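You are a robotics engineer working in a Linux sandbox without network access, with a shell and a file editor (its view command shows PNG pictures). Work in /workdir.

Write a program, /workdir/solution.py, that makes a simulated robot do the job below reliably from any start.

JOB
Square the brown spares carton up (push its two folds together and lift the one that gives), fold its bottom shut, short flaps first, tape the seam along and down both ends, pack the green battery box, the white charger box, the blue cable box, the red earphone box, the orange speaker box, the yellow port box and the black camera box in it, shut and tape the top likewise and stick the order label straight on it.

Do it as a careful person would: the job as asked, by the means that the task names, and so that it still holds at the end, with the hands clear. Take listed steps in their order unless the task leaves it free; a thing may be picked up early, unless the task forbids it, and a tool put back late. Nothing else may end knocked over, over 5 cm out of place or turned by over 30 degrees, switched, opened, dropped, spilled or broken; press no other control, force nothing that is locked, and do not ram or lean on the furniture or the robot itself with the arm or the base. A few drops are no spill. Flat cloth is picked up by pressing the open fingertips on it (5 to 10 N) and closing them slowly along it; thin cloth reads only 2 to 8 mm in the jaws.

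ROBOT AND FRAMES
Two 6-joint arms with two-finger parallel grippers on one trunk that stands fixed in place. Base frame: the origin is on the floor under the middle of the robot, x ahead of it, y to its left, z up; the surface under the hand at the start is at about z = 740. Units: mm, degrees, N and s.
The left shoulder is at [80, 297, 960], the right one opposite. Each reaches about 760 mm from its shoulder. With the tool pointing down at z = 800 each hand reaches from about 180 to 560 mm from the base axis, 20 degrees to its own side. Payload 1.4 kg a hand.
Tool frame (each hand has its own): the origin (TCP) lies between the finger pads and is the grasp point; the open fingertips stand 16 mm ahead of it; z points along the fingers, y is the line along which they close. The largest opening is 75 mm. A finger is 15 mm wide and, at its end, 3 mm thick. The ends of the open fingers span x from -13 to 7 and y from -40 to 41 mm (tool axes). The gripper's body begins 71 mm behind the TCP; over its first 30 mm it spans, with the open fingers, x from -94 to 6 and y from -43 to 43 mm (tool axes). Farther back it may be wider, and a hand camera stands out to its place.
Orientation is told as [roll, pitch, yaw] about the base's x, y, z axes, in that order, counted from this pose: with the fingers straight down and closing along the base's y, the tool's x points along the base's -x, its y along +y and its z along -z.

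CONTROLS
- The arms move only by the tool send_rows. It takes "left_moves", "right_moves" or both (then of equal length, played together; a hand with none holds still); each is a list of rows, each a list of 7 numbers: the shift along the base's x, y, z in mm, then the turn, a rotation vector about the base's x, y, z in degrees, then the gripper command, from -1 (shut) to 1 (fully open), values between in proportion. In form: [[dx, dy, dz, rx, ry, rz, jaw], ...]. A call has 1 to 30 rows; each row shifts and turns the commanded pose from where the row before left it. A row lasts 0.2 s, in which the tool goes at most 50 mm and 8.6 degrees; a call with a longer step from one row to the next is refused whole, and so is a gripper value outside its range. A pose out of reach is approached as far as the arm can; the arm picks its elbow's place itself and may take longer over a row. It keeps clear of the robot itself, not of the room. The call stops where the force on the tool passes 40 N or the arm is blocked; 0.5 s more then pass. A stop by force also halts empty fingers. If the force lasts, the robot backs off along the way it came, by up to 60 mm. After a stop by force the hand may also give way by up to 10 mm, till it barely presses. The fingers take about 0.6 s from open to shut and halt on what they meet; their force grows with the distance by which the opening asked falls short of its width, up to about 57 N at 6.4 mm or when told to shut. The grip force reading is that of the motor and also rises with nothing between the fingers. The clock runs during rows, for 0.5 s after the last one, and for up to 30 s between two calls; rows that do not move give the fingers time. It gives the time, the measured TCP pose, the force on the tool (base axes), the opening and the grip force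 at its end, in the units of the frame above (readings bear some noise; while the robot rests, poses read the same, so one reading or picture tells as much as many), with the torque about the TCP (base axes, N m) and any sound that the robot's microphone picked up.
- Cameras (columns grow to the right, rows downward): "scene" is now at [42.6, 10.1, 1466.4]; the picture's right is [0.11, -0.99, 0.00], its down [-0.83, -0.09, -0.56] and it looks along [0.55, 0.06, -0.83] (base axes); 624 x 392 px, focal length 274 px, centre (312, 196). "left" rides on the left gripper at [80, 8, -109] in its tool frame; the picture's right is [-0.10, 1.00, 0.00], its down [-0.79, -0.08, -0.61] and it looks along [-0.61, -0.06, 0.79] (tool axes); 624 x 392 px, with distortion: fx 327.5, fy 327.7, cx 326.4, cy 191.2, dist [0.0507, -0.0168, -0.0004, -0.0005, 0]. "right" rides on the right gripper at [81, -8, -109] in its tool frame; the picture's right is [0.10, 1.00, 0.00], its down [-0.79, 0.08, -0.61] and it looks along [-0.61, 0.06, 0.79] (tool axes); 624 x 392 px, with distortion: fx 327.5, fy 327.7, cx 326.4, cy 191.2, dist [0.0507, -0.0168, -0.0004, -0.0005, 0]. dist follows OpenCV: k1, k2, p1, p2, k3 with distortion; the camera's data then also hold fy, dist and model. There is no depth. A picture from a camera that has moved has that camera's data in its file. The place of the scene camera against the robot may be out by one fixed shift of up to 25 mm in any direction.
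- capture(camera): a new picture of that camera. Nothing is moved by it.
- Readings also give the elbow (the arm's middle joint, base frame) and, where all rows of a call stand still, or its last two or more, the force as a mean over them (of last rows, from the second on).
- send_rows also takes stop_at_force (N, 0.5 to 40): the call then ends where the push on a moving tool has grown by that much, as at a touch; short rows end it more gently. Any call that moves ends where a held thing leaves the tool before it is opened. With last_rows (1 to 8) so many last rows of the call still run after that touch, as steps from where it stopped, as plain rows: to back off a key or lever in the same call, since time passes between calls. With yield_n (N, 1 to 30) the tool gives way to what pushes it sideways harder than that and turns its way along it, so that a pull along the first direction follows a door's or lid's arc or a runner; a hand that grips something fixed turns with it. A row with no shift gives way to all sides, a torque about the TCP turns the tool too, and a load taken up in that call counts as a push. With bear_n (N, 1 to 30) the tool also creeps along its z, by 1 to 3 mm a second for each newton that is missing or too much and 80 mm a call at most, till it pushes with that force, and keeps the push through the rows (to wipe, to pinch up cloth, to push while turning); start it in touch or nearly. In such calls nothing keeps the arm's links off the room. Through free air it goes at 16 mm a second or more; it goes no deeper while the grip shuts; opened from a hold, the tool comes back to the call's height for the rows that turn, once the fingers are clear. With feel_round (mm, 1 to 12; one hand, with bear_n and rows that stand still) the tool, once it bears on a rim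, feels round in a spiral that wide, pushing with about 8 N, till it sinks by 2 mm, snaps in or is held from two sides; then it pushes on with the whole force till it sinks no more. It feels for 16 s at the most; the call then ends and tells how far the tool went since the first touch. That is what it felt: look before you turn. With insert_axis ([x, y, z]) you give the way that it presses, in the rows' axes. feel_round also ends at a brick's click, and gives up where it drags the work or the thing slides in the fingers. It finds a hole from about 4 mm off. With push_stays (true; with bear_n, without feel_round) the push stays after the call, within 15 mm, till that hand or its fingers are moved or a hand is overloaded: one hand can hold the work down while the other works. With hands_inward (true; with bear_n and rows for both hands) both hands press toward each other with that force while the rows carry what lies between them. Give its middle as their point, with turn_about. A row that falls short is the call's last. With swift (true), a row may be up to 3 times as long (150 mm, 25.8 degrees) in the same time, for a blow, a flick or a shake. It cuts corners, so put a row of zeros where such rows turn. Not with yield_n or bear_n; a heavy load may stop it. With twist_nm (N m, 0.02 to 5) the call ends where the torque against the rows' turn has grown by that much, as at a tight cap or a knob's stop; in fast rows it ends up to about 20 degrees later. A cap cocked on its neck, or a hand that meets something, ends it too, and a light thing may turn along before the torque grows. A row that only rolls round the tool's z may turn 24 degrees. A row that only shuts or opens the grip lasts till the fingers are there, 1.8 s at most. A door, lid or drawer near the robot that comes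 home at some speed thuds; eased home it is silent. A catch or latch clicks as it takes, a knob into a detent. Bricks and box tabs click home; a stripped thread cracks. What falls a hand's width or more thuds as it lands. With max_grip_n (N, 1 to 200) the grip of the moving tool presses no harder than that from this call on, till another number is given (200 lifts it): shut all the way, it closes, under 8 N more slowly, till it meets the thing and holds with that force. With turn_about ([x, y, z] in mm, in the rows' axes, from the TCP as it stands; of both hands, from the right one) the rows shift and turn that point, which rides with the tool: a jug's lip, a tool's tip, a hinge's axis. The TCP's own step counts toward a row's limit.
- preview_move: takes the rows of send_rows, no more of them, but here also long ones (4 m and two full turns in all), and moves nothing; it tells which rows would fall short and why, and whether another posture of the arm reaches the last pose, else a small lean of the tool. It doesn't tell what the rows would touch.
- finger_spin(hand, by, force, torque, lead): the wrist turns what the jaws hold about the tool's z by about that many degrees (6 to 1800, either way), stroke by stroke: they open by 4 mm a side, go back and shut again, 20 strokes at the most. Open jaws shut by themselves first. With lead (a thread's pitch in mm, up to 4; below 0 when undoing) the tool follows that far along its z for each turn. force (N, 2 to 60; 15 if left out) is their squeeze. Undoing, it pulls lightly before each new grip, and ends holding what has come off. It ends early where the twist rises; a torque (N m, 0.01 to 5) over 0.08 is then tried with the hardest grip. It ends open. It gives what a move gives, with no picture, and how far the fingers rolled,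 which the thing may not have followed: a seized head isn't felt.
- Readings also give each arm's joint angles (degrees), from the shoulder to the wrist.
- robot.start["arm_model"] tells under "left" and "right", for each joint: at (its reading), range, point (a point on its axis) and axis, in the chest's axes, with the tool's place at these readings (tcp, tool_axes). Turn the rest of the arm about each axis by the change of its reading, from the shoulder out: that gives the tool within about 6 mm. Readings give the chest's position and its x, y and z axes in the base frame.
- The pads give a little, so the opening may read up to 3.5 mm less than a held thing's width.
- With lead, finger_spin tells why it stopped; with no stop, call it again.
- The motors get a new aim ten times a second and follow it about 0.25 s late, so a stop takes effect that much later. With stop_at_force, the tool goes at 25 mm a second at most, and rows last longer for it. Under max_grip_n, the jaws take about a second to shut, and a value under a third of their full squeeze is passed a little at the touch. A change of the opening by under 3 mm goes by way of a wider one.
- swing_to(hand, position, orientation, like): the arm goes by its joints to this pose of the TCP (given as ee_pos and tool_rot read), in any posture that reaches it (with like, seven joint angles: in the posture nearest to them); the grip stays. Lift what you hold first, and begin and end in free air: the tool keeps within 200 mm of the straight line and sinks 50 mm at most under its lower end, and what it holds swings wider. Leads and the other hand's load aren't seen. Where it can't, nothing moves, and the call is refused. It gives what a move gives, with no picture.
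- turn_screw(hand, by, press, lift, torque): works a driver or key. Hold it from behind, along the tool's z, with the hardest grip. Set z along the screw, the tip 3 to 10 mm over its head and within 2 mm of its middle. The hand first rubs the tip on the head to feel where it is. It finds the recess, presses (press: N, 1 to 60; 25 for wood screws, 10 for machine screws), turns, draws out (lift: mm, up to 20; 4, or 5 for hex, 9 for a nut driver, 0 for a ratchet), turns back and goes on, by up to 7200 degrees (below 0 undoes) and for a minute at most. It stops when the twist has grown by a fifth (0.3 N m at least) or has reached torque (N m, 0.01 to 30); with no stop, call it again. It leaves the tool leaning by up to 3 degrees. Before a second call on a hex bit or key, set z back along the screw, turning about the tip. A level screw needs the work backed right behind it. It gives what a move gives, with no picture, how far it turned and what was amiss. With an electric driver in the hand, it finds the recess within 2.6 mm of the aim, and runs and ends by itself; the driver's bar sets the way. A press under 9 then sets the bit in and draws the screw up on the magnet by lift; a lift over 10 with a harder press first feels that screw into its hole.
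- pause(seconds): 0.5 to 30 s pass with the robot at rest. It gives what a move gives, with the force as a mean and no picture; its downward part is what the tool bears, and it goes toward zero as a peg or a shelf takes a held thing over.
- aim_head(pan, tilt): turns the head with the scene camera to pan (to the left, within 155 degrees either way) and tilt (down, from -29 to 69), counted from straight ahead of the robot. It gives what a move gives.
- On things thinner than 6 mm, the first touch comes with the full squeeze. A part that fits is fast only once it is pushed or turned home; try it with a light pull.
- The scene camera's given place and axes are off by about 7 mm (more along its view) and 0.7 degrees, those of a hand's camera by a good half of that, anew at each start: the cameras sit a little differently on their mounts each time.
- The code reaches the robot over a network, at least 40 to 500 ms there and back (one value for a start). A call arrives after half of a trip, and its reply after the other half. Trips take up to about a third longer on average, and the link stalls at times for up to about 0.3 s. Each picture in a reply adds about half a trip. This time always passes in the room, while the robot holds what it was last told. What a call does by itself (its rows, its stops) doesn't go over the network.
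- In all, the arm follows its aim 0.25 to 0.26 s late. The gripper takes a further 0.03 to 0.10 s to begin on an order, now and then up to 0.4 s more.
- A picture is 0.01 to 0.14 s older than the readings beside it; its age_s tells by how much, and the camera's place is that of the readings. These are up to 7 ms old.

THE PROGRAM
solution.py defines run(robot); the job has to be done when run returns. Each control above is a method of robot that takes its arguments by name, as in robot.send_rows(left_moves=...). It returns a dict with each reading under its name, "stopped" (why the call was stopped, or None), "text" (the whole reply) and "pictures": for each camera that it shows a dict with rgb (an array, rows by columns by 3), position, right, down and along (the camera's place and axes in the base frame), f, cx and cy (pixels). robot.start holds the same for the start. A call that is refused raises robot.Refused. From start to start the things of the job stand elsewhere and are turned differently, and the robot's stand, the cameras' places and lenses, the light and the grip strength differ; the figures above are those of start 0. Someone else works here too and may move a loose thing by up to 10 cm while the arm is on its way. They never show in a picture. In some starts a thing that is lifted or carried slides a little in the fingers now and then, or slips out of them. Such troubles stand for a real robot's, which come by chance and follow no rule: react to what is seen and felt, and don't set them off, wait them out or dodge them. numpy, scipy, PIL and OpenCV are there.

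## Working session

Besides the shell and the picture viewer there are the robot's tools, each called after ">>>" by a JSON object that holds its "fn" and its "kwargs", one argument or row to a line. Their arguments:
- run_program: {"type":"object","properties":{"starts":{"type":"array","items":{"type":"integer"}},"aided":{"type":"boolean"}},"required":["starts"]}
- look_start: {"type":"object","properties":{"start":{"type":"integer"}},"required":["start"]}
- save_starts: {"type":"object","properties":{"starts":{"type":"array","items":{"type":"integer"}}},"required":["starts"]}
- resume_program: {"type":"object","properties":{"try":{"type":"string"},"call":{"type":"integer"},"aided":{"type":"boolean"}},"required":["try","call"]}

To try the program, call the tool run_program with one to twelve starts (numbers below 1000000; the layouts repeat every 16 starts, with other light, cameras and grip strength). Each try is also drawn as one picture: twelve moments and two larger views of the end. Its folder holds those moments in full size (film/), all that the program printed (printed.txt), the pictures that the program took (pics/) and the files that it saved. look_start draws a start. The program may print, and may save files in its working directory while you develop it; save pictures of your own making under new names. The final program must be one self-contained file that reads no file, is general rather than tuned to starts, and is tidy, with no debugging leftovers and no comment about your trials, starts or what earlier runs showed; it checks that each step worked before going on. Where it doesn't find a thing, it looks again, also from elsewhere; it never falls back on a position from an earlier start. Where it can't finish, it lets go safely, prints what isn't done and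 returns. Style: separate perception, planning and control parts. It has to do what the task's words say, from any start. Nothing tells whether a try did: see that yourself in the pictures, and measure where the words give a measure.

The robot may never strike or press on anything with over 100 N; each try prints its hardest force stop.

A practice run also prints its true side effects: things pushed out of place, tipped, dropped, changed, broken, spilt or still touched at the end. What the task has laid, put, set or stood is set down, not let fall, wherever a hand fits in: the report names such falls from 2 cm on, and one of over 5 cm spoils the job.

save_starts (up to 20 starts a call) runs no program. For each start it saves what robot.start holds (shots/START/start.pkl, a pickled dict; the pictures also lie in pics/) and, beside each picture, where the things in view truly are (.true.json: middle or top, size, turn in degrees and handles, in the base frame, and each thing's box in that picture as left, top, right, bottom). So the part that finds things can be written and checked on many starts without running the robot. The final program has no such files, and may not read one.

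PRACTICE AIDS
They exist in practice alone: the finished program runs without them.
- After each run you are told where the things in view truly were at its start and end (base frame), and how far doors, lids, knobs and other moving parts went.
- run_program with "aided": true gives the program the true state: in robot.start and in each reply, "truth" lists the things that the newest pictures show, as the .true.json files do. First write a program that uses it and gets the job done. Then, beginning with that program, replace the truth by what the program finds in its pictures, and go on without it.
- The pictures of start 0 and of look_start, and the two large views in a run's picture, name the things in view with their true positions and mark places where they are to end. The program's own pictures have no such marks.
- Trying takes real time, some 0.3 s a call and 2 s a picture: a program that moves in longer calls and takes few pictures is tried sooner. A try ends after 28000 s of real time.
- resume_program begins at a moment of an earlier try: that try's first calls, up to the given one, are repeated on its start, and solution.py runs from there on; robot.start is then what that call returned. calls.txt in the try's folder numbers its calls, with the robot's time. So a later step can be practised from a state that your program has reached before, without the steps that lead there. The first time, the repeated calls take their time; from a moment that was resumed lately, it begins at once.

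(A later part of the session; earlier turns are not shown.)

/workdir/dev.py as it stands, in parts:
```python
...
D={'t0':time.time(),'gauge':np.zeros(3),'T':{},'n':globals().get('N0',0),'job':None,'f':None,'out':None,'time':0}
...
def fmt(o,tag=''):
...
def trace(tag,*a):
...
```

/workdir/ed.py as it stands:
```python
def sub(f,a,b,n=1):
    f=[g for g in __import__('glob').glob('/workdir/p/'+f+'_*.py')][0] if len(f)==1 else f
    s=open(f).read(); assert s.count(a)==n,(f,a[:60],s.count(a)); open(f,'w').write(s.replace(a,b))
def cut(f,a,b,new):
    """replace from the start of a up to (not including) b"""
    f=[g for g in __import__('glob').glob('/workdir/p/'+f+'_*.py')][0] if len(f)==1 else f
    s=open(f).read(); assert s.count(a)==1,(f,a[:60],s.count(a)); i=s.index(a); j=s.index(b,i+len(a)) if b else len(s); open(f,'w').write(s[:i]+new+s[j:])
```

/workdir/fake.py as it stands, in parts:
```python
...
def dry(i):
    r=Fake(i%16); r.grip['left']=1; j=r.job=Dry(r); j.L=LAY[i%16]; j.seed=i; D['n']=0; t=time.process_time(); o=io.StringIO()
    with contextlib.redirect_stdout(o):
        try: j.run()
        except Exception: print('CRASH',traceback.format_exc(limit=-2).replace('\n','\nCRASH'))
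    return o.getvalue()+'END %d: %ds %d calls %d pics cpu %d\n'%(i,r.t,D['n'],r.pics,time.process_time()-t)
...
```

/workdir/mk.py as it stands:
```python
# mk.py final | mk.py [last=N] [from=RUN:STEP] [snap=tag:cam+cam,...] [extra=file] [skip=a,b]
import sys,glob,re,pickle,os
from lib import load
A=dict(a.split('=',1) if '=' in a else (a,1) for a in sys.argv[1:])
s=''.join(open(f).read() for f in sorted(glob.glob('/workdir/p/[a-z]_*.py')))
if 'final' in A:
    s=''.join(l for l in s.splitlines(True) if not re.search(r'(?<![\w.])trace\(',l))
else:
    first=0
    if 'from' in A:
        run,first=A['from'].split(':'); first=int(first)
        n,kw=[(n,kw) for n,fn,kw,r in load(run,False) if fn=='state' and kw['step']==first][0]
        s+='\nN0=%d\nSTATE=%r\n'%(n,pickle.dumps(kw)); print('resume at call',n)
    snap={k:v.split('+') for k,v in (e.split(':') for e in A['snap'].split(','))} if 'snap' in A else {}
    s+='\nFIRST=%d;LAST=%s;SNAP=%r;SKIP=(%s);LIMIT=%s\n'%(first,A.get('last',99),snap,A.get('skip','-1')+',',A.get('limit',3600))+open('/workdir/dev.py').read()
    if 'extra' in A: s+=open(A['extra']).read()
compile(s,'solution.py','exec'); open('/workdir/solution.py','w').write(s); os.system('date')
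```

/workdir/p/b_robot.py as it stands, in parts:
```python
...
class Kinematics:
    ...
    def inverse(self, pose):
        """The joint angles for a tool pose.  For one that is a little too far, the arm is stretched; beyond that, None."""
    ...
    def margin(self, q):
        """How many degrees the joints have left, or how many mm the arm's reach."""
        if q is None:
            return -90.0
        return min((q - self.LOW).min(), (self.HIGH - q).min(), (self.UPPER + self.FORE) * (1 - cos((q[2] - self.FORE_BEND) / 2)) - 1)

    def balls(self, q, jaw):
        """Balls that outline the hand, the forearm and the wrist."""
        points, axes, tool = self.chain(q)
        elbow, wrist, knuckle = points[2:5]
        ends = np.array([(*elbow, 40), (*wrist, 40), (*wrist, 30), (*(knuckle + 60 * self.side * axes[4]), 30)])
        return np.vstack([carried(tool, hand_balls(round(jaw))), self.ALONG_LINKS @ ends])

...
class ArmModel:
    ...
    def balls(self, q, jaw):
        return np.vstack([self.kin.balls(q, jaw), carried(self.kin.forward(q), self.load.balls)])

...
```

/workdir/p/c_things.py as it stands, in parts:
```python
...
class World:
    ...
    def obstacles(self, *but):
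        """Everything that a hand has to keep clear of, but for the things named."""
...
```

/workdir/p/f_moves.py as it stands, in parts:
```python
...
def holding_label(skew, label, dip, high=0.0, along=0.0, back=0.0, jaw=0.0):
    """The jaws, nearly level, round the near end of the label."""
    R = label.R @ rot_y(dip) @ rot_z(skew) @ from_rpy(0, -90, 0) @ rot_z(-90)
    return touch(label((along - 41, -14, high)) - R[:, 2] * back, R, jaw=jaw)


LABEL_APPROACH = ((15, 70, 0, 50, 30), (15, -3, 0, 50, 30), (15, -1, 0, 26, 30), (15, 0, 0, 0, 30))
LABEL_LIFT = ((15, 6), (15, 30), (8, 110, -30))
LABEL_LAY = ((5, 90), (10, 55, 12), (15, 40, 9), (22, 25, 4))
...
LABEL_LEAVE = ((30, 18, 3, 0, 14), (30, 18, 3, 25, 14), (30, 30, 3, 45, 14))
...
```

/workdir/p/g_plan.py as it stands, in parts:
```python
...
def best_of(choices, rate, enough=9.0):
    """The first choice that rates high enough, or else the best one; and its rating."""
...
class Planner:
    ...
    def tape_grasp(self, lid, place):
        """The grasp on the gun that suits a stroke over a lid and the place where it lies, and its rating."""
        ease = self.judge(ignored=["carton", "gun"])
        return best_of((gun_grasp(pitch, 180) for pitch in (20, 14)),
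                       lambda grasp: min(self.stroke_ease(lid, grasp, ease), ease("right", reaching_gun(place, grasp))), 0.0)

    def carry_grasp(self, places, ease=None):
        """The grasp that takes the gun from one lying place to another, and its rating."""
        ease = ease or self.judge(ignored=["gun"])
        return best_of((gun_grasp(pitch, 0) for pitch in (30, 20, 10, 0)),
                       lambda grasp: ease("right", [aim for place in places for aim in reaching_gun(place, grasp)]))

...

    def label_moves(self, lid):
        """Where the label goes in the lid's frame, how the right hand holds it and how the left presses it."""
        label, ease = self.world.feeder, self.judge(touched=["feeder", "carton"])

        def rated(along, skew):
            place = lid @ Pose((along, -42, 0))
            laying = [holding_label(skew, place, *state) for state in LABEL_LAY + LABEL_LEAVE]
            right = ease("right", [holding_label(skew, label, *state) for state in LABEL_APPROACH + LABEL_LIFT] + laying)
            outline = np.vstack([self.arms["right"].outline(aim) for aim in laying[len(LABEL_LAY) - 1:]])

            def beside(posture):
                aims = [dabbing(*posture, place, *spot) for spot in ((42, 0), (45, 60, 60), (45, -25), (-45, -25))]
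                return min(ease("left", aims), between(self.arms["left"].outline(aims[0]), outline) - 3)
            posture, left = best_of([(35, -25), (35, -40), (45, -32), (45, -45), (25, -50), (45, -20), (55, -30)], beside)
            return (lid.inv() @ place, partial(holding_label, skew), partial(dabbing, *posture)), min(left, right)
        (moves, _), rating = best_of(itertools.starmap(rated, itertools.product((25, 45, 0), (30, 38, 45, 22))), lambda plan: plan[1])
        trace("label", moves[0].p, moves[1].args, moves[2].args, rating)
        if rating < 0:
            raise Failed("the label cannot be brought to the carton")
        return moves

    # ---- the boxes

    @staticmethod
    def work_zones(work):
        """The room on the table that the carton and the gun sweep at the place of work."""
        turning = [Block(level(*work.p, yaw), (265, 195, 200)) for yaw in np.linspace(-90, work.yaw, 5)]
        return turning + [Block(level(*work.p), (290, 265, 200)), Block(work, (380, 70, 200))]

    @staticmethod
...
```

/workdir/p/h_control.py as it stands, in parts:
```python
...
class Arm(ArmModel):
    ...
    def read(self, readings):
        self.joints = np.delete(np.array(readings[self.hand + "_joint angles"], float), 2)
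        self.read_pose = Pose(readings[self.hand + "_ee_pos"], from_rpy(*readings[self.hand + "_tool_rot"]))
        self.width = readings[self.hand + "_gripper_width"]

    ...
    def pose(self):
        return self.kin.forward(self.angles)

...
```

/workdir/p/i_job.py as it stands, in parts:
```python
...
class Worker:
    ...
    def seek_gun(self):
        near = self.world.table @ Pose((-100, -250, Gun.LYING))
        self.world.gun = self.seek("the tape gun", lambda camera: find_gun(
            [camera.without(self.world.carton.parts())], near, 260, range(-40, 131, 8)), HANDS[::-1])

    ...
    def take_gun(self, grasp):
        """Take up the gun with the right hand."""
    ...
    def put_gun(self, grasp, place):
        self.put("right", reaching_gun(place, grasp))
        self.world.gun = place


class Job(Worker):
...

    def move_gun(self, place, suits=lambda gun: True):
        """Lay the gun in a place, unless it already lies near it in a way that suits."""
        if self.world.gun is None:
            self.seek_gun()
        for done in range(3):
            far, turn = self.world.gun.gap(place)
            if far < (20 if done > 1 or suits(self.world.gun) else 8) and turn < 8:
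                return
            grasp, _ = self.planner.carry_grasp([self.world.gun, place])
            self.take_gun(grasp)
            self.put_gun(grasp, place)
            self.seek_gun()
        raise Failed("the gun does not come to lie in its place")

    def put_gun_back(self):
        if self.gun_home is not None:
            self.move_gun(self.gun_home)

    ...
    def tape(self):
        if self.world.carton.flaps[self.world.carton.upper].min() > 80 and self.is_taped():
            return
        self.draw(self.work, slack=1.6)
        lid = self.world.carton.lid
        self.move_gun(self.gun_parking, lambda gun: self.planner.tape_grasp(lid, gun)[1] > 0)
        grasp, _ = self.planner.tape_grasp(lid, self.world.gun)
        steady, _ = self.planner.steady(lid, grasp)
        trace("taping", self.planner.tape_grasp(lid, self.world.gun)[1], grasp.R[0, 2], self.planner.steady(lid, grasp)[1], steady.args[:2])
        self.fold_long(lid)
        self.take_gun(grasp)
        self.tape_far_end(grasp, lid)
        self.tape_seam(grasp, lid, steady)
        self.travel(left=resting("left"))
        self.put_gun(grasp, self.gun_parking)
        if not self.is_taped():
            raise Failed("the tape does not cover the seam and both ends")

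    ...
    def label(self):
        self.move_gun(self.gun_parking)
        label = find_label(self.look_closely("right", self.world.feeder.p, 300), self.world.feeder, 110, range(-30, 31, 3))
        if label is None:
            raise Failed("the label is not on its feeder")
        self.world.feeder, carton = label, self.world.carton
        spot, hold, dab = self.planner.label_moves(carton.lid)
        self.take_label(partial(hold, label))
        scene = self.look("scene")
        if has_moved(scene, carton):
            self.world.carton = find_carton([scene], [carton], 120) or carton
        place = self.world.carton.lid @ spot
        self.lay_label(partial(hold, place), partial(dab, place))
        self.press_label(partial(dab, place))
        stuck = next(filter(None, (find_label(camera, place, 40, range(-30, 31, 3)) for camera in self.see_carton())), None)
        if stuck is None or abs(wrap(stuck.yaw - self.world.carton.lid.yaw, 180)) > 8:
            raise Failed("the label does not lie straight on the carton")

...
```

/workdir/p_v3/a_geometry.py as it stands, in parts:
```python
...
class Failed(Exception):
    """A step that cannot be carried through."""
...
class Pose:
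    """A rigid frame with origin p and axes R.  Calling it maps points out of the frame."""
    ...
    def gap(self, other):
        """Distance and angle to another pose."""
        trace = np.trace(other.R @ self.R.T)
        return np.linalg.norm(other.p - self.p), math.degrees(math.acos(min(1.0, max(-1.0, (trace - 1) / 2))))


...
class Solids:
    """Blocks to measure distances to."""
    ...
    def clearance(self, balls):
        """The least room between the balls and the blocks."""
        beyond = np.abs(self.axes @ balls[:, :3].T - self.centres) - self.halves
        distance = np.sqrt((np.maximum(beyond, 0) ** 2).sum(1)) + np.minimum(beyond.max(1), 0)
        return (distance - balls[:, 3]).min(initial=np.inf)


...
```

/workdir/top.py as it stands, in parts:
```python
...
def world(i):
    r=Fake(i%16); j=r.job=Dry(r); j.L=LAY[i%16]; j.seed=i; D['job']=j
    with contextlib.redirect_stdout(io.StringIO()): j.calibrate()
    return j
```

```bash
cd /workdir && cat > e1.py <<'EOF'
from ed import *
cut('i', "    def move_gun(self", "    def put_gun_back", '''    def move_gun(self, place, suits=lambda gun: False):
        """Lay the gun in a place, unless it suits as it lies."""
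        for slack in (8, 14, 20, 20):
            self.seek_gun()
            far, turn = self.world.gun.gap(place)
            if far < slack and turn < 8 or suits(self.world.gun):
                return
            grasp, _ = self.planner.carry_grasp([self.world.gun, place])
            self.take_gun(grasp)
            self.put_gun(grasp, place)
        raise Failed("the gun does not come to lie in its place")

''')
sub('i', "self.move_gun(self.gun_parking, lambda gun: self.planner.tape_grasp(lid, gun)[1] > 0)", "self.move_gun(self.gun_parking, lambda gun: max(gun.gap(self.gun_parking)) < 20 and self.planner.tape_grasp(lid, gun)[1] > 0)")
sub('i', "        self.move_gun(self.gun_parking)\n", "        self.move_gun(self.gun_parking, lambda gun: self.planner.label_moves()[1] > 3)\n")
sub('i', '''        spot, hold, dab = self.planner.label_moves(carton.lid)
''', '''        (spot, hold, dab), rating = self.planner.label_moves()
        trace("label", spot.p, hold.args, dab.args, rating)
        if rating < -3:
            raise Failed("the label cannot be brought to the carton")
''')
sub('g', '''    def label_moves(self, lid):
        """Where the label goes in the lid's frame, how the right hand holds it and how the left presses it."""
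        label, ease = self.world.feeder, self.judge''', '''    def label_moves(self):
        """Where the label goes in the lid's frame, how the right hand holds it and how the left presses it; and their rating."""
        lid, label, ease = self.world.carton.lid, self.world.feeder, self.judge''')
cut('g', "        (moves, _), rating = best_of(itertools.starmap", "    # ---- the boxes", '''        return best_of(itertools.starmap(rated, itertools.product((25, 45, 0), (30, 38, 45, 22))), lambda plan: plan[1])[0]

''')
EOF
PYTHONPATH=. python3 e1.py && cat ed.py && cat fake.py | head -90 && cat p/e_find.py | sed -n 1,178p
```

```text
def sub(f,a,b,n=1):
    f=[g for g in __import__('glob').glob('/workdir/p/'+f+'_*.py')][0] if len(f)==1 else f
    s=open(f).read(); assert s.count(a)==n,(f,a[:60],s.count(a)); open(f,'w').write(s.replace(a,b))
def cut(f,a,b,new):
    """replace from the start of a up to (not including) b"""
    f=[g for g in __import__('glob').glob('/workdir/p/'+f+'_*.py')][0] if len(f)==1 else f
    s=open(f).read(); assert s.count(a)==1,(f,a[:60],s.count(a)); i=s.index(a); j=s.index(b,i+len(a)) if b else len(s); open(f,'w').write(s[:i]+new+s[j:])
# dry run with a kinematic fake robot and perfect perception: fake.py layouts [grep pattern]
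import sys,io,re,contextlib,os
exec(open('/workdir/plib.py').read())
FIRST=0;LAST=99;SNAP={};SKIP=();LIMIT=1e5
exec(open('/workdir/dev.py').read())
LAY=pickle.load(open('/workdir/layouts.pkl','rb'))
class Fake:
    Refused=RuntimeError
    def __init__(s,i): s.start=shot(i); s.t=0; s.job=None; s.grip={h:0 for h in HANDS}; s.w={h:75 for h in HANDS}; s.pics=0
    def reply(s):
        r=dict(stopped=None,text='',heard='rip'); D['n']+=1; D['time']=s.t
        for h,a in s.job.arms.items():
            q=a.wanted+slack(a.wanted,a.lead); P=a.nominal.forward(q)
            r.update({h+'_joint angles':np.insert(q,2,0),h+'_ee_pos':P.p,h+'_tool_rot':Rotation.from_matrix(P.R@TOOL_DOWN).as_euler('xyz',degrees=True),h+'_gripper_width':max(s.w[h],s.grip[h])})
        return r
    def send_rows(s,**k):
        for h in HANDS:
            if h+'_moves' in k: n=len(k[h+'_moves']); s.w[h]=(k[h+'_moves'][-1][6]+1)*37.5
        s.t+=n*.2+.8; return s.reply()
    def pause(s,seconds): s.t+=seconds; return s.reply()
class Pic:
    def without(s,*a): return s
def find_carton(c,g,r): return g[0]
def find_box(c,b,r): return 1.0,b
def find_packed(c,l,b,o): return 1.0,b
def find_gun(c,g,*a): return g
def find_label(c,l,*a): return l
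def tape_share(*a): return 1.0
def has_moved(*a): return False
def find_board(c,t): return D['job'].world.board
_play=Rig.play
def play(self,tracks,**o):
    worst=(99,);lim=(99,)
    for k in range(0,len(list(tracks.values())[0]),2):
        B={}
        for h,a in self.arms.items():
            aim=tracks[h][k] if h in tracks else a.aim; q=a.kin.inverse(aim.pose)
            if q is None: return _play(self,tracks,**o)
            q=q+a.give(q,aim); B[h]=a.balls(q,aim.jaw)
            if h in tracks: lim=min(lim,(a.kin.margin(q),h,fmt(q)),(Solids(World().room()).clearance(B[h]),h,'body'))
        worst=min(worst,(between(*B.values()),k))
    if worst[0]<5.5: say('WARN arms %.0f'%worst[0])
    if lim[0]<0: say('WARN limit %.0f %s %s'%lim)
    _play(self,tracks,**o)
Rig.play=play
class Dry(Job):
    def look(s,name): s.rig.robot.pics+=1; return Pic()
    def calibrate(s):
        L=s.L; T=L['T']; W=s.world; c=T['carton']; s.rest()
        R=np.random.default_rng(s.seed); k=float(s.seed>=16); g=np.r_[R.normal(size=2)*7*k,0]
        n=lambda P,d,a:P.shifted(g).moved(*R.normal(size=3)*(d,d,a)*k)
        for a in s.arms.values(): a.correct(Errors(R.normal(size=15)*Errors.SPREAD*.85*k))
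        W.carton=Carton.lying(n(level(*c['centre'][:2],740,c['yaw']+90),1,.3),2.2); W.table=n(level(*L['table']),3,.3); W.board=n(level(*L['board']),5,1)
        for h in HANDS:
            V=s.planner.calibration_views(h); trace('views',len(V))
            for v in V: s.go_alone(h,v)
        W.gun=n(level(*W.table.p+(-125,-270,29)-g,4),4,2); l=T['order label']; W.feeder=n(level(*l['centre'],l['yaw']+90),3,1)
        W.boxes={m.split()[0]:Box(m.split()[0],n(level(*t['centre'],t['yaw']+90),3,2)) for m,t in T.items() if m.split()[0] in Box.SIZES and m.endswith('box')}
        if s.seed>=48:
            for _ in range(200):
                b=list(W.boxes.values())[R.integers(7)]; b=b.at(b.pose.moved(*(rot_z(R.uniform(0,360))[:2,0]*R.uniform(50,100)),R.normal()*15))
                if Solids(W.obstacles('table',b.name)).clearance(b.balls)>6 and W.on_table(b.corners)>10 and min(np.linalg.norm(b.pose.p-a.kin.base) for a in s.arms.values())<770: W.boxes[b.name]=b; trace('moved',b); break
    seek_gun=seek_label=lambda s:s.rest()
    def seek_boxes(s,n): list(s.look_round())
    def take(s,hand,way,width,*a): s.rig.robot.grip[hand]=width[0]; Job.take(s,hand,way,width,*a)
    def put(s,hand,way): Job.put(s,hand,way); s.rig.robot.grip[hand]=1
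    def slide(s,h,m,a,b,*x,**k):
        Job.slide(s,h,m,a,b,*x,**k)
        if abs(a[2]-746)<.1: s.world.carton=s.world.carton.at(s.world.carton.pose.shifted(b-a))
    def attempt(s,step): step()
def dry(i):
    r=Fake(i%16); r.grip['left']=1; j=r.job=Dry(r); j.L=LAY[i%16]; j.seed=i; D['n']=0; t=time.process_time(); o=io.StringIO()
    with contextlib.redirect_stdout(o):
        try: j.run()
        except Exception: print('CRASH',traceback.format_exc(limit=-2).replace('\n','\nCRASH'))
    return o.getvalue()+'END %d: %ds %d calls %d pics cpu %d\n'%(i,r.t,D['n'],r.pics,time.process_time()-t)
if __name__=='__main__':
    from multiprocessing import Pool
    I=range(16) if sys.argv[1]=='all' else range(*map(int,sys.argv[1].split(':'))) if ':' in sys.argv[1] else [int(i) for i in sys.argv[1].split(',')]
    for i,o in zip(I,Pool(2).imap(dry,I)):
        open('/tmp/dry%d.txt'%i,'w').write(o); step=''
        out=[]
        for l in o.split('\n'):
            if '== ' in l: step=l.split('== ')[1].split()[0]; continue
            if re.search('CRASH|Stopped|'+(sys.argv[2] if len(sys.argv)>2 else 'CRASH'),l): out.append(step+':'+re.sub(r'^#\d+ \d+s ','',l.split('Not done')[0]).replace('(?)','')[:200])
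        if out: print(('%d(%d) '%(i,i%16)+' | '.join(out))[:int(os.environ.get('W',300))])
# ======================================================================================================
# Perception: finding the things, and calibration
# ======================================================================================================

def settle(cameras, likeness, model, pose):
    """Refine where a thing lies on its level.  Returns the pose and how well its outline fits."""
    x, quality = fit(cameras, likeness, lambda x: model(pose.moved(*x)), (15, 15, 10))
    return pose.moved(*x), quality


def table_tint(camera):
    """The table's colour: the commonest pale one in front of the robot."""
    colours = camera.colours_at(grid((350, 700), (-480, 350), TABLE, 80))
    colours = colours[(np.abs(colours[:, 0] - colours[:, 1] - 0.15) < 0.2) & (colours[:, 2] > np.median(colours[:, 2]) - 0.4)]
    near = np.abs(colours[::20, None, :2] - colours[:, :2]).max(-1) < 0.025
    return np.median(colours[near[near.sum(1).argmax()]], axis=0)


def tint_round(camera, ground):
    """The table's colour, as it shows round the flat carton."""
    band = ground(grid((-180, 180), (-340, 170), 0, 80))
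    return np.median(camera.without(flat_parts(ground)).colours_at(band), axis=0)


def card_tint(cameras, ground):
    """What the table's colour must be for one camera, judged by its pictures of the flat carton."""
    patch = ground(grid((-100, 100), (-250, 80), 10))
    return np.median(np.vstack([camera.colours_at(patch) for camera in cameras]), axis=0) - CARD_COLOUR


def flat_parts(ground):
    return Carton.lying(ground, Carton.FLAT).parts()


def find_flat_carton(camera):
    """The frame under the long wall on which the flat carton lies, or None."""
    score, ground = search(camera, like_card(camera), flat_parts, level(450, 0, TABLE), 280, range(-40, 41, 4), 6)
    ground, quality = settle([camera], like_card, flat_parts, ground)
    return ground if score > 0.5 and quality > 0.5 else None


def search_carton(camera, seen, carton, reach, turns=range(-30, 31, 6)):
    parts = [carton.pose.inv()(part) for part in carton.parts()]
    score, pose = search(camera, seen, lambda pose: [pose(part) for part in parts], carton.pose, reach, turns, 6)
    return score, carton.at(pose)


def find_carton(cameras, guesses, reach):
    """The opened carton, which is looked for in the first picture and fitted to all of them; or None."""
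    maps = [like_card(camera) for camera in cameras]

    def card_covered(carton):
        return sum((camera.silhouette(carton.parts()) * camera.free * (3 * seen - 2)).sum() for camera, seen in zip(cameras, maps))
    likely = sorted((search_carton(cameras[0], maps[0], guess, reach) for guess in guesses), key=lambda found: -found[0])[:3]
    quality, carton = fit_carton(cameras, max((fit_carton(cameras, guess)[1] for _, guess in likely), key=card_covered))
    trace("carton", len(cameras), likely[0][0], quality, carton)
    return carton if quality > 0.35 else None


def has_moved(camera, carton):
    """Whether the carton shows clearly better somewhere else than where it is thought to be."""
    seen = like_card(camera)
    here, (elsewhere, found) = search_carton(camera, seen, carton, 6, [0])[0], search_carton(camera, seen, carton, 120)
    trace("check", here, elsewhere, found)
    return elsewhere > here + 0.05 and found.pose.gap(carton.pose)[0] > 15


def fit_carton(cameras, carton):
    """Refine the carton's place, its corner and the flaps that stand up.  Returns how well it fits, and the carton."""
    standing, upper = carton.stands, carton.flaps[carton.upper]

    def varied(x):
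        other = Carton(carton.pose.moved(*x[:3]), max(carton.corner + x[3], Carton.FLAT), carton.flaps)
        rise = Carton.WIDE / 2 * (sin(other.corner) - sin(carton.corner))
        return other.folded(*(upper + x[4:] * (upper < 60))) if standing else other.at(other.pose.shifted(UP * rise))
    x, quality = fit(cameras, like_card, lambda x: varied(x).parts(), (15, 15, 8, 10, 4, 4, 4, 4)[:8 if standing else 4], (14, 10, 7, 4, 3))
    return quality, varied(x)


def find_table(camera, ground):
    def parts(table):
        return [World.top(table).corners]
    seen = np.maximum(cv2.medianBlur(like_table(camera), 5), camera.silhouette(flat_parts(ground)))
    _, table = search(camera, np.maximum(seen, 0.3), parts, level(*ground.p + (130, -90, 0)), 150, [0], 10)
    x, _ = fit([camera], like_table, lambda x: parts(table.moved(*x)), (30, 30, 1), (20, 12, 8, 4, 3))
    return table.moved(*x)


def find_board(camera, table):
    """The foot of the leaflet's board.  Only what shows against the table tells it from the wall."""
    def parts(board):
        return [World.leaflet(board, 110).corners]
    paper = like_paper(camera) * camera.silhouette([World.top(table).corners])
    seen = np.maximum(paper, np.minimum(filled(camera, paper, 130), like_card(camera)))
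    _, board = search(camera, seen, parts, table.moved(60, 0, 0), 160, range(-21, 22, 3), 6)
    x, _ = fit([camera], lambda _: seen, lambda x: parts(board.moved(*x)), (40, 15, 5), (24, 12, 6, 3))
    return board.moved(*x)


def find_gun(cameras, near, reach, turns):
    """The lying gun, or None.  Only its handle tells which way it lies, so a fair share of that has to show."""
    maps, reds = [like_gun(camera) for camera in cameras], [like_hue(camera, 0) for camera in cameras]

    def handle_shown(gun):
        masks = [camera.silhouette(Gun.parts(gun)[:1]) for camera in cameras]
        return max((mask * red).sum() / max(mask.sum(), 100) for mask, red in zip(masks, reds))
    score, gun = max((search(camera, seen, Gun.parts, near, reach, [turn], 4) for camera, seen in zip(cameras, maps) for turn in turns),
                     key=lambda found: found[0] + 0.2 * handle_shown(found[1]))
    gun, quality = settle(cameras, like_gun, Gun.parts, gun)
    trace("gun", len(cameras), score, quality, handle_shown(gun), gun)
    return gun if score > 0.25 and quality > 0.4 and handle_shown(gun) > 0.2 else None


def find_label(camera, near, reach, turns):
    score, label = search(camera, like_label(camera), Label.parts, near, reach, turns, 3)
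    label, quality = settle([camera], like_label, Label.parts, label)
    trace("label", score, quality, label)
    return label if score > 0.33 and quality > 0.4 else None


def find_box(camera, box, reach):
    """A box that lies within reach of where it is thought to be.  Returns a score (1 at best) and the box in its place."""
    def parts(pose):
        return [box.at(pose).corners]
    seen, pose = like_box(camera, box), box.pose
    if reach > 40:
        pose = search(camera, seen, parts, pose, reach, range(0, 180, 30), 4)[1]
    score, pose = search(camera, seen, parts, Pose(pose.p, box.pose.R), 10 if reach > 40 else reach, range(-90, 90, 5), 1.5)
    x, _ = fit([camera], lambda _: seen, lambda x: parts(pose.moved(*x)), (3, 3, 4), (4, 3, 2))
    return score, box.at(pose.moved(*x))


def find_boxes(camera, world, names):
    """Those of the named boxes that show on the table, other than where they were missed before the last time."""
    known = [World.leaflet(world.board), Label.feeder(world.feeder), Gun.blocks(world.gun)[2], *world.boxes.values()]
    camera = camera.without([block.corners for block in known] + Label.parts(world.feeder) + world.carton.parts() + Gun.parts(world.gun))
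    camera.free *= camera.silhouette(World.tiles(world.table), 1)
    found = {}
    for name in sorted(names, key=lambda name: name in ("white", "black")):
        taken = [box.corners for box in [*found.values(), *[box for box in world.missed[:-1] if box.name == name]]]
        score, box = find_box(camera.without(taken), Box(name, world.table.shifted(UP * Box.SIZES[name][2] / 2)), 500)
        trace("boxes", (score, box))
        if score > 0.5:
            found[name] = box
    return found


def find_packed(camera, lid, box, others):
    """A box that lies anywhere on its level in the open carton, whose walls tint the light.  Returns a score and the box in its place."""
    inside = span(lid, (-Carton.LONG / 2, Carton.LONG / 2), (-Carton.WIDE / 2, Carton.WIDE / 2), (-Carton.HIGH, -40))
    camera.free *= camera.silhouette([inside.corners])
    camera.tint = np.median(camera.raw_colour[camera.free > 0], axis=0) - CARD_COLOUR
    return find_box(camera.without([lid(other.corners) for other in others]), box, 200)


def tape_share(camera, lid, start, end):
    """How much of a line in the lid's frame shows tape, which is redder than the card beside it, or else glossy."""
    points = np.linspace(start, end, 40) + np.outer((-52, -44, -6, 0, 6, 44, 52), (0, 1, 0))[:, None]
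    colours = sample(camera.colour, camera.project(lid(points)))
    red, blue, bright = (colours[2:5].mean(0) - colours[[0, 1, 5, 6]].mean(0)).T
    return (red + 0.3 * np.abs(blue) + 0.15 * np.maximum(bright, 0) > 0.045).mean()


def fingertip_pixels(cameras, expected):
    """Where the fingertips show in a hand's pictures: the tops of what stays dark in all of them."""
    bright = np.sort([camera.raw_colour[..., 2] for camera in cameras], axis=0)[-2:].mean(0)
    tips = []
    for u, v in expected.round().astype(int):
        patch = np.exp(cv2.resize(bright[v - 30:v + 40, u - 35:u + 35], None, fx=4, fy=4, interpolation=cv2.INTER_CUBIC))
        dark = patch < (np.percentile(patch, 2) + np.median(patch[:60])) / 2
        _, labels, stats, _ = cv2.connectedComponentsWithStats(dark.astype(np.uint8))
        finger = 1 + stats[1:, cv2.CC_STAT_AREA].argmax()
        top = stats[finger, cv2.CC_STAT_TOP]
        middle = np.nonzero(labels[top:top + 12] == finger)[1].mean() + 0.5
        tips.append((u - 35.5 + middle / 4, v - 30.5 + top / 4))
    return np.array(tips)
```

```bash
cd /workdir && sed -i 's/a.correct(Errors(R.normal(size=15)\*Errors.SPREAD\*.85\*k))/a.correct(Calibration.arm_errors(Calibration,a.hand,R.normal(size=15)*Errors.SPREAD*.85*k))/; s/R.normal(size=2)\*7\*k/R.normal(size=2)*3*k/' fake.py && OMP_NUM_THREADS=1 timeout 560 python3 fake.py 0:64 'WARN|failed' | head -30
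```

```text
52(4) 20:Stopped at step 21, as the label cannot be brought to the carton.
62(14) 20:Stopped at step 21, as the label cannot be brought to the carton.
```

```bash
cd /workdir && grep -h "parking\| label\|work " /tmp/dry52.txt /tmp/dry62.txt | cut -c1-140; for i in $(seq 0 63); do grep -h "s label " /tmp/dry$i.txt | awk '{printf "%s ",$NF}'; done; cat > w36.py <<'EOF'
import sys
exec(open('fake.py').read().split("if __name__")[0])
for seed in (52,62):
    dry(seed); j=D['job']; W=j.world; k=j.arms['right'].kin; W.gun=j.gun_parking
    print(seed,fmt(W.feeder),j.arms['right'].errors.offset)
    for skew in (22,30,45):
        for s in LABEL_APPROACH+LABEL_LIFT[-1:]:
            a=holding_label(skew,W.feeder,*s); q=k.inverse(a.pose); B=k.balls(q,a.jaw); O=W.obstacles('carton','table','feeder')
            c,i=min((Solids([o]).clearance(B),i) for i,o in enumerate(O))
            if min(c,k.margin(q))<4: print(skew,s,fmt(q),'m%d c%d'%(k.margin(q),c),fmt(O[i].pose.p))
        for s in LABEL_LAY+LABEL_LEAVE:
            a=holding_label(skew,W.carton.lid@Pose((45,-42,0)),*s); q=k.inverse(a.pose); B=k.balls(q,a.jaw); O=W.obstacles('carton','table','feeder')
            c,i=min((Solids([o]).clearance(B),i) for i,o in enumerate(O))
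            if min(c,k.margin(q))<4: print('lay',skew,s,fmt(q),'m%d c%d'%(k.margin(q),c),fmt(O[i].pose.p))
EOF
OMP_NUM_THREADS=1 timeout 300 python3 w36.py
```

```text
#24 95s work [420,-20,740] -27 11
#24 95s parking [360,-386,769]/92 13
#24 95s == 2 clear the place of work (real 141 cpu 140)
#349 960s == 20 stick the label on (real 146 cpu 144)
#351 969s label [25,-42,0] (22) (35 -25) -22
Stopped at step 21, as the label cannot be brought to the carton.
Not done: stick the label on.
#24 93s work [420,-20,740] -27 11
#24 93s parking [340,-358,769]/68 13
#24 93s == 2 clear the place of work (real 168 cpu 167)
#352 963s == 20 stick the label on (real 173 cpu 171)
#354 972s label [25,-42,0] (22) (35 -25) -21
Stopped at step 21, as the label cannot be brought to the carton.
Not done: stick the label on.
14 w1.0) 14 w1.0) 13 w1.0) 13 w1.0) 11 w1.0) 10 w1.0) 10 w1.0) 14 w1.0) 12 w1.0) 14 w1.0) 16 w1.0) 9 w1.0) 13 w1.0) 14 w1.0) 11 w1.0) 14 w1.0) 14 w1.0) 12 w1.0) 18 w1.0) 13 w1.0) 10 w1.0) 9 w1.0) 9 w1.0) 14 w1.0) 18 w1.0) 11 w1.0) 17 w1.0) 12 w1.0) 12 w1.0) 14 w1.0) 11 w1.0) 9 w1.0) 14 w1.0) 14 w1.0) 12 w1.0) 15 w1.0) 14 w1.0) 11 w1.0) 12 w1.0) 9 w1.0) 12 w1.0) 14 w1.0) 17 w1.0) 11 w1.0) 10 w1.0) 14 w1.0) 10 w1.0) 11 w1.0) 14 w1.0) 12 w1.0) 14 w1.0) 14 w1.0) -22 11 w1.0) 6 w1.0) 14 w1.0) 16 w1.0) 14 w1.0) 18 w1.0) 16 w1.0) 12 w1.0) 14 w1.0) -21 11 w1.0) 52 [632,-392,815]/-39 [-0.1  0.1  0.3  6.  -3.1 -0.8]
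22 (15, -3, 0, 50, 30) [7,46,142,-89,116,-77] m-1 c19 [402,-267,769]
22 (15, -1, 0, 26, 30) [5,48,137,-86,114,-78] m1 c29 [354,-353,768]
30 (15, -3, 0, 50, 30) [1,47,146,-96,103,-79] m-7 c18 [402,-267,769]
30 (15, -1, 0, 26, 30) [0,48,140,-92,102,-80] m-3 c31 [402,-267,769]
30 (15, 0, 0, 0, 30) [0,50,134,-87,101,-80] m0 c30 [402,-267,769]
45 (15, -3, 0, 50, 30) [-11,50,147,-102,76,-82] m-14 c12 [402,-267,769]
45 (15, -1, 0, 26, 30) [-10,51,142,-98,77,-82] m-9 c26 [402,-267,769]
45 (15, 0, 0, 0, 30) [-9,52,135,-93,78,-81] m-4 c28 [354,-353,768]
45 (8, 110, -30) [-5,27,147,-85,82,-85] m3 c103 [402,-267,769]
lay 45 (5, 90) [60,23,158,-93,135,-83] m-4 c39 [33,0,826]
lay 45 (10, 55, 12) [57,29,157,-94,131,-77] m-5 c25 [33,0,826]
lay 45 (15, 40, 9) [57,28,157,-88,130,-70] m0 c29 [33,0,826]
62 [662,-359,815]/-31 [-0.1  0.2 -0.3  6.6  0.7  1.5]
22 (15, -3, 0, 50, 30) [5,47,139,-88,102,-83] m0 c21 [427,-266,769]
22 (15, -1, 0, 26, 30) [4,49,133,-85,101,-83] m3 c33 [427,-266,769]
30 (15, -3, 0, 50, 30) [-1,48,141,-93,89,-84] m-4 c18 [427,-266,769]
30 (15, -1, 0, 26, 30) [-1,49,136,-88,89,-84] m0 c31 [427,-266,769]
30 (15, 0, 0, 0, 30) [-1,52,129,-84,89,-84] m3 c32 [427,-266,769]
45 (15, -3, 0, 50, 30) [-12,50,140,-95,63,-86] m-7 c16 [427,-266,769]
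45 (15, -1, 0, 26, 30) [-11,51,135,-91,65,-86] m-3 c27 [427,-266,769]
45 (15, 0, 0, 0, 30) [-9,53,129,-87,66,-85] m0 c34 [348,-326,768]
lay 45 (5, 90) [59,23,160,-95,130,-85] m-7 c38 [33,0,826]
lay 45 (10, 55, 12) [56,30,159,-96,126,-79] m-8 c24 [33,0,826]
lay 45 (15, 40, 9) [56,28,159,-91,126,-73] m-2 c28 [33,0,826]
```

```bash
cd /workdir && cat > e1.py <<'EOF'
from ed import *
sub('f', "((15, 70, 0, 50, 30), (15, -3, 0, 50, 30), (15, -1, 0, 26, 30), (15, 0, 0, 0, 30))", "((22, 70, 0, 50, 30), (22, -8, 0, 50, 30), (18, -2, 0, 26, 30), (15, 0, 0, 0, 30))")
EOF
PYTHONPATH=. python3 e1.py; cat > w36.py <<'EOF'
import numpy as np,re,glob
rows={}
for f in sorted(glob.glob('runs/0[4-7]*_start*/trace.txt')):
    for l in open(f):
        if ' calibration ' in l:
            m=re.findall(r'\[([^\]]*)\]',l); rows[f.split('start')[1].split('/')[0]]=[np.array([float(x) for x in re.split('[ ,]+',s.strip())]) for s in m]; break
O=np.array([v[i] for v in rows.values() for i in (2,4)]); print(len(O),O.std(0).round(1),O.min(0),O.max(0),np.sort(np.linalg.norm(O[:,3:],axis=1))[::12].round(1))
EOF
python3 w36.py; OMP_NUM_THREADS=1 timeout 560 python3 fake.py 52,62,4,14,8,11,20,30 'WARN|failed|s label \[' | head; python3 mk.py limit=2400
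```

```text
116 [0.4 0.2 0.4 1.8 1.4 2.3] [-1.5 -0.6 -0.9 -2.5 -1.9 -6.5] [0.9 0.4 1.3 4.6 4.1 3.6] [0.9 2.  2.5 2.7 2.7 2.9 3.  3.6 4.3 5.3]
52(4) 20:label [25,-42,0] (22) (35 -25) 5
62(14) 20:label [25,-42,0] (22) (35 -25) 6
4(4) 20:label [25,-42,0] (30) (35 -25) 12
14(14) 20:label [25,-42,0] (30) (35 -25) 13
8(8) 20:label [25,-42,0] (30) (35 -25) 18
11(11) 20:label [25,-42,0] (30) (35 -25) 17
20(4) 20:label [25,-42,0] (30) (35 -25) 15
30(14) 20:label [25,-42,0] (30) (35 -25) 14
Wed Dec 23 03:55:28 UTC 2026
```

>>> {"fn": "run_program", "kwargs": {
  "starts": [84,85,86,87,88,89,90,91,92,94,95,75],
  "aided": true
}}

```text
start 84: the program ran to its end; ended at 1080 s after 476 calls; force stops 0; side effects: none; picture: runs/073_start84/film.png
truly, at the start (base frame, mm): brown spares carton middle [420.0, -19.0, 742.0], turned -111.0 degrees; green battery box middle [414.0, 179.0, 749.0], turned -13.0 degrees; brown spares carton inside top [378.0, -3.0, 828.0], turned -111.0 degrees; white charger box middle [275.0, 161.0, 757.0], turned 94.0 degrees; blue cable box middle [539.0, 227.0, 752.0], turned 122.0 degrees; red earphone box middle [274.0, 308.0, 754.0], turned -176.0 degrees; orange speaker box middle [556.0, 314.0, 753.0], turned 78.0 degrees; yellow port box middle [325.0, -331.0, 750.0], turned -60.0 degrees; black camera box middle [428.0, 282.0, 751.0], turned 16.0 degrees; brown spares carton back bottom flap middle [272.0, -145.0, 752.0], turned to 0.0 degrees (shut 90.0, open 0.0); brown spares carton back wall middle [360.0, -178.0, 752.0], turned to 178.0 degrees (shut 90.0, open 0.0); brown spares carton front bottom flap middle [332.0, 14.0, 742.0], turned to 0.0 degrees (shut 90.0, open 0.0); brown spares carton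 back top flap middle [448.0, -211.0, 752.0], turned to 0.0 degrees (shut 90.0, open 0.0); brown spares carton left bottom flap middle [348.0, 46.0, 749.0], turned to 0.0 degrees (shut 90.0, open 0.0); open hand-over box middle [510.0, 500.0, 782.0], turned 0.0 degrees; brown spares carton left wall middle [432.0, 14.0, 749.0], turned to 2.0 degrees (shut 90.0, open 0.0)
truly, at the end (base frame, mm): brown spares carton middle [445.0, 58.0, 792.0], turned -32.0 degrees; order label middle [397.0, -62.0, 845.0], turned -121.0 degrees; brown spares carton back top flap middle [379.0, -55.0, 843.0], turned to 90.2 degrees (shut 90.0, open 0.0); brown spares carton left top flap middle [334.0, 26.0, 839.0], turned to 90.0 degrees (shut 90.0, open 0.0); brown spares carton back wall middle [356.0, -91.0, 792.0], turned to 91.4 degrees (shut 90.0, open 0.0); red tape gun middle [410.0, -408.0, 769.0], turned 6.0 degrees; brown spares carton left wall middle [297.0, 48.0, 792.0], turned to 88.6 degrees (shut 90.0, open 0.0); brown spares carton right top flap middle [466.0, -60.0, 839.0], turned to 90.0 degrees (shut 90.0, open 0.0); brown spares carton front top flap middle [422.0, 21.0, 843.0], turned to 90.2 degrees (shut 90.0, open 0.0); brown spares carton right wall middle [503.0, -82.0, 792.0], turned to 88.6 degrees (shut 90.0, open 0.0); brown spares carton back bottom flap middle [379.0, -55.0, 742.0], turned to 90.0 degrees (shut 90.0, open 0.0)
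truly, parts that move: brown spares carton back bottom flap turns from 90 (shut) to 0 (open) degrees: 0 at the start, -1.5 to 90.3 on the way, 90 at the end; brown spares carton back wall turns from 90 (shut) to 0 (open) degrees: 178 at the start, 45 to 178 on the way, 91.4 at the end; brown spares carton front bottom flap turns from 90 (shut) to 0 (open) degrees: 0 at the start, -1.5 to 90.3 on the way, 90 at the end; brown spares carton back top flap turns from 90 (shut) to 0 (open) degrees: 0 at the start, -1.7 to 90.3 on the way, 90.2 at the end; brown spares carton left bottom flap turns from 90 (shut) to 0 (open) degrees: 0 at the start, 0 to 147.8 on the way, 89.7 at the end; brown spares carton left wall turns from 90 (shut) to 0 (open) degrees: 2 at the start, 2 to 135 on the way, 88.6 at the end; brown spares carton left top flap turns from 90 (shut) to 0 (open) degrees: 0 at the start, -1.5 to 145.9 on the way, 90 at the end; brown spares carton front top flap turns from 90 (shut) to 0 (open) degrees: 0 at the start, 0 to 90.3 on the way, 90.2 at the end
The order is packed, taped and labelled.
#476 1079s end real 887 cpu 16

start 85: the program ran to its end; ended at 820 s after 407 calls; force stops 0; side effects: none; picture: runs/073_start85/film.png
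truly, at the start (base frame, mm): brown spares carton middle [387.0, 41.0, 742.0], turned -94.0 degrees; green battery box middle [399.0, 232.0, 749.0], turned -110.0 degrees; brown spares carton inside top [343.0, 44.0, 828.0], turned -94.0 degrees; white charger box middle [295.0, 263.0, 757.0], turned -118.0 degrees; blue cable box middle [578.0, 71.0, 752.0], turned -40.0 degrees; red earphone box middle [258.0, 353.0, 754.0], turned -9.0 degrees; orange speaker box middle [505.0, 296.0, 753.0], turned 159.0 degrees; yellow port box middle [297.0, -343.0, 750.0], turned -65.0 degrees; black camera box middle [492.0, 211.0, 751.0], turned 162.0 degrees; brown spares carton back bottom flap middle [281.0, -122.0, 752.0], turned to 0.0 degrees (shut 90.0, open 0.0); brown spares carton back wall middle [374.0, -129.0, 752.0], turned to 178.0 degrees (shut 90.0, open 0.0); brown spares carton front bottom flap middle [294.0, 48.0, 742.0], turned to 0.0 degrees (shut 90.0, open 0.0); brown spares carton left bottom flap middle [300.0, 83.0, 749.0], turned to 0.0 degrees (shut 90.0, open 0.0); brown spares carton left wall middle [390.0, 76.0, 749.0], turned to 2.0 degrees (shut 90.0, open 0.0); brown spares carton back top flap middle [468.0, -136.0, 752.0], turned to 0.0 degrees (shut 90.0, open 0.0); brown spares carton left top flap middle [480.0, 69.0, 749.0], turned to 0.0 degrees (shut 90.0, open 0.0)
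truly, at the end (base frame, mm): brown spares carton middle [370.0, -106.0, 876.0], turned -27.0 degrees; green battery box middle [406.0, 344.0, 749.0], turned -81.0 degrees; brown spares carton inside top [409.0, -29.0, 921.0], turned -27.0 degrees; white charger box middle [295.0, 263.0, 757.0], turned -118.0 degrees; blue cable box middle [539.0, -489.0, 752.0], turned -114.0 degrees; red earphone box middle [258.0, 353.0, 754.0], turned -9.0 degrees; orange speaker box middle [505.0, 296.0, 753.0], turned 159.0 degrees; yellow port box middle [431.0, -486.0, 750.0], turned -175.0 degrees; black camera box middle [492.0, 211.0, 751.0], turned 162.0 degrees; order label middle [642.0, -343.0, 815.0], turned -136.0 degrees; brown spares carton front bottom flap middle [390.0, -68.0, 927.0], turned to 90.2 degrees (shut 90.0, open 0.0); brown spares carton left bottom flap middle [340.0, 5.0, 923.0], turned to 90.2 degrees (shut 90.0, open 0.0); brown spares carton left wall middle [301.0, 25.0, 876.0], turned to 89.0 degrees (shut 90.0, open 0.0); brown spares carton right bottom flap middle [481.0, -64.0, 923.0], turned to 90.0 degrees (shut 90.0, open 0.0); brown spares carton back bottom flap middle [431.0, 9.0, 927.0], turned to 90.3 degrees (shut 90.0, open 0.0); red tape gun middle [401.0, -357.0, 769.0], turned 5.0 degrees
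truly, parts that move: brown spares carton back bottom flap turns from 90 (shut) to 0 (open) degrees: 0 at the start, 0 to 90.3 on the way, 90.3 at the end; brown spares carton back wall turns from 90 (shut) to 0 (open) degrees: 178 at the start, 45 to 178 on the way, 91 at the end; brown spares carton front bottom flap turns from 90 (shut) to 0 (open) degrees: 0 at the start, -0.3 to 90.3 on the way, 90.2 at the end; brown spares carton left bottom flap turns from 90 (shut) to 0 (open) degrees: 0 at the start, 0 to 148.9 on the way, 90.2 at the end; brown spares carton left wall turns from 90 (shut) to 0 (open) degrees: 2 at the start, 2 to 135 on the way, 89 at the end; brown spares carton back top flap turns from 90 (shut) to 0 (open) degrees: 0 at the start, -1.4 to 0.2 on the way, -0.8 at the end; brown spares carton left top flap turns from 90 (shut) to 0 (open) degrees: 0 at the start, -0.1 to 0 on the way, -0 at the end; brown spares carton front top flap turns from 90 (shut) to 0 (open) degrees: 0 at the start, 0 to 1.9 on the way, 1.7 at the end
#180 377s !! right hand out of reach, approached as far as the arm can: row 17 (row 17: the arm would meet the robot's body; short by 5.0 mm and 1.0 degrees)
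Drawing back, as the right hand fell short of its way.
#181 378s !! right hand out of reach, approached as far as the arm can: row 2 (row 2: the arm would meet the robot's body; short by 11.0 mm and 2.0 degrees)
#183 381s !! right hand out of reach, approached as far as the arm can: row 1 (row 1: the arm would meet the robot's body; short by 26.0 mm and 5.0 degrees)
While drawing back, the right hand fell short of its way.
#241 497s !! right hand out of reach, approached as far as the arm can: row 14 (row 14: the arm would meet the robot's body; short by 5.0 mm and 1.0 degrees)
Drawing back, as the right hand fell short of its way.
#298 609s !! right hand out of reach, approached as far as the arm can: row 14 (row 14: the arm would meet the robot's body; short by 5.0 mm and 1.0 degrees)
Drawing back, as the right hand fell short of its way.
#373 750s !! right hand out of reach, approached as far as the arm can: row 14 (row 14: the arm would meet the robot's body; short by 4.0 mm and 1.0 degrees)
Drawing back, as the right hand fell short of its way.
Stopped at step 8, as the right hand fell short of its way.
Not done: shut and tape the bottom; stand the carton upright; draw the carton near; pack the green box; pack the blue box; pack the yellow box; pack the red box; pack the white box; pack the black box; pack the orange box; fold the short flaps of the top; turn the top's seam to the gun; shut and tape the top; stick the label on.
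#407 819s end real 730 cpu 15

start 86: the program ran to its end; ended at 1007 s after 459 calls; force stops 0; side effects: none; picture: runs/073_start86/film.png
truly, at the start (base frame, mm): brown spares carton middle [395.0, 74.0, 742.0], turned -92.0 degrees; green battery box middle [420.0, 323.0, 749.0], turned 61.0 degrees; brown spares carton inside top [351.0, 76.0, 828.0], turned -92.0 degrees; white charger box middle [292.0, 290.0, 757.0], turned -71.0 degrees; blue cable box middle [575.0, 249.0, 752.0], turned 171.0 degrees; red earphone box middle [258.0, 402.0, 754.0], turned -28.0 degrees; orange speaker box middle [539.0, 353.0, 753.0], turned -30.0 degrees; yellow port box middle [265.0, -277.0, 750.0], turned -89.0 degrees; black camera box middle [398.0, 413.0, 751.0], turned 1.0 degrees; order label middle [645.0, -331.0, 815.0], turned -124.0 degrees; brown spares carton back bottom flap middle [295.0, -92.0, 752.0], turned to 0.0 degrees (shut 90.0, open 0.0); brown spares carton front bottom flap middle [301.0, 78.0, 742.0], turned to 0.0 degrees (shut 90.0, open 0.0); brown spares carton left bottom flap middle [307.0, 113.0, 749.0], turned to 0.0 degrees (shut 90.0, open 0.0); brown spares carton back wall middle [388.0, -96.0, 752.0], turned to 178.0 degrees (shut 90.0, open 0.0); brown spares carton left wall middle [397.0, 109.0, 749.0], turned to 2.0 degrees (shut 90.0, open 0.0); brown spares carton back top flap middle [482.0, -99.0, 752.0], turned to 0.0 degrees (shut 90.0, open 0.0)
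truly, at the end (base frame, mm): brown spares carton middle [460.0, 102.0, 792.0], turned -29.0 degrees; order label middle [418.0, -24.0, 845.0], turned -118.0 degrees; brown spares carton left top flap middle [352.0, 63.0, 839.0], turned to 90.0 degrees (shut 90.0, open 0.0); red tape gun middle [397.0, -306.0, 769.0], turned 5.0 degrees; brown spares carton left wall middle [313.0, 83.0, 792.0], turned to 88.6 degrees (shut 90.0, open 0.0); brown spares carton front top flap middle [440.0, 64.0, 843.0], turned to 90.2 degrees (shut 90.0, open 0.0); brown spares carton back top flap middle [401.0, -15.0, 843.0], turned to 90.2 degrees (shut 90.0, open 0.0); brown spares carton back wall middle [380.0, -53.0, 792.0], turned to 91.4 degrees (shut 90.0, open 0.0); brown spares carton right top flap middle [489.0, -14.0, 839.0], turned to 90.0 degrees (shut 90.0, open 0.0)
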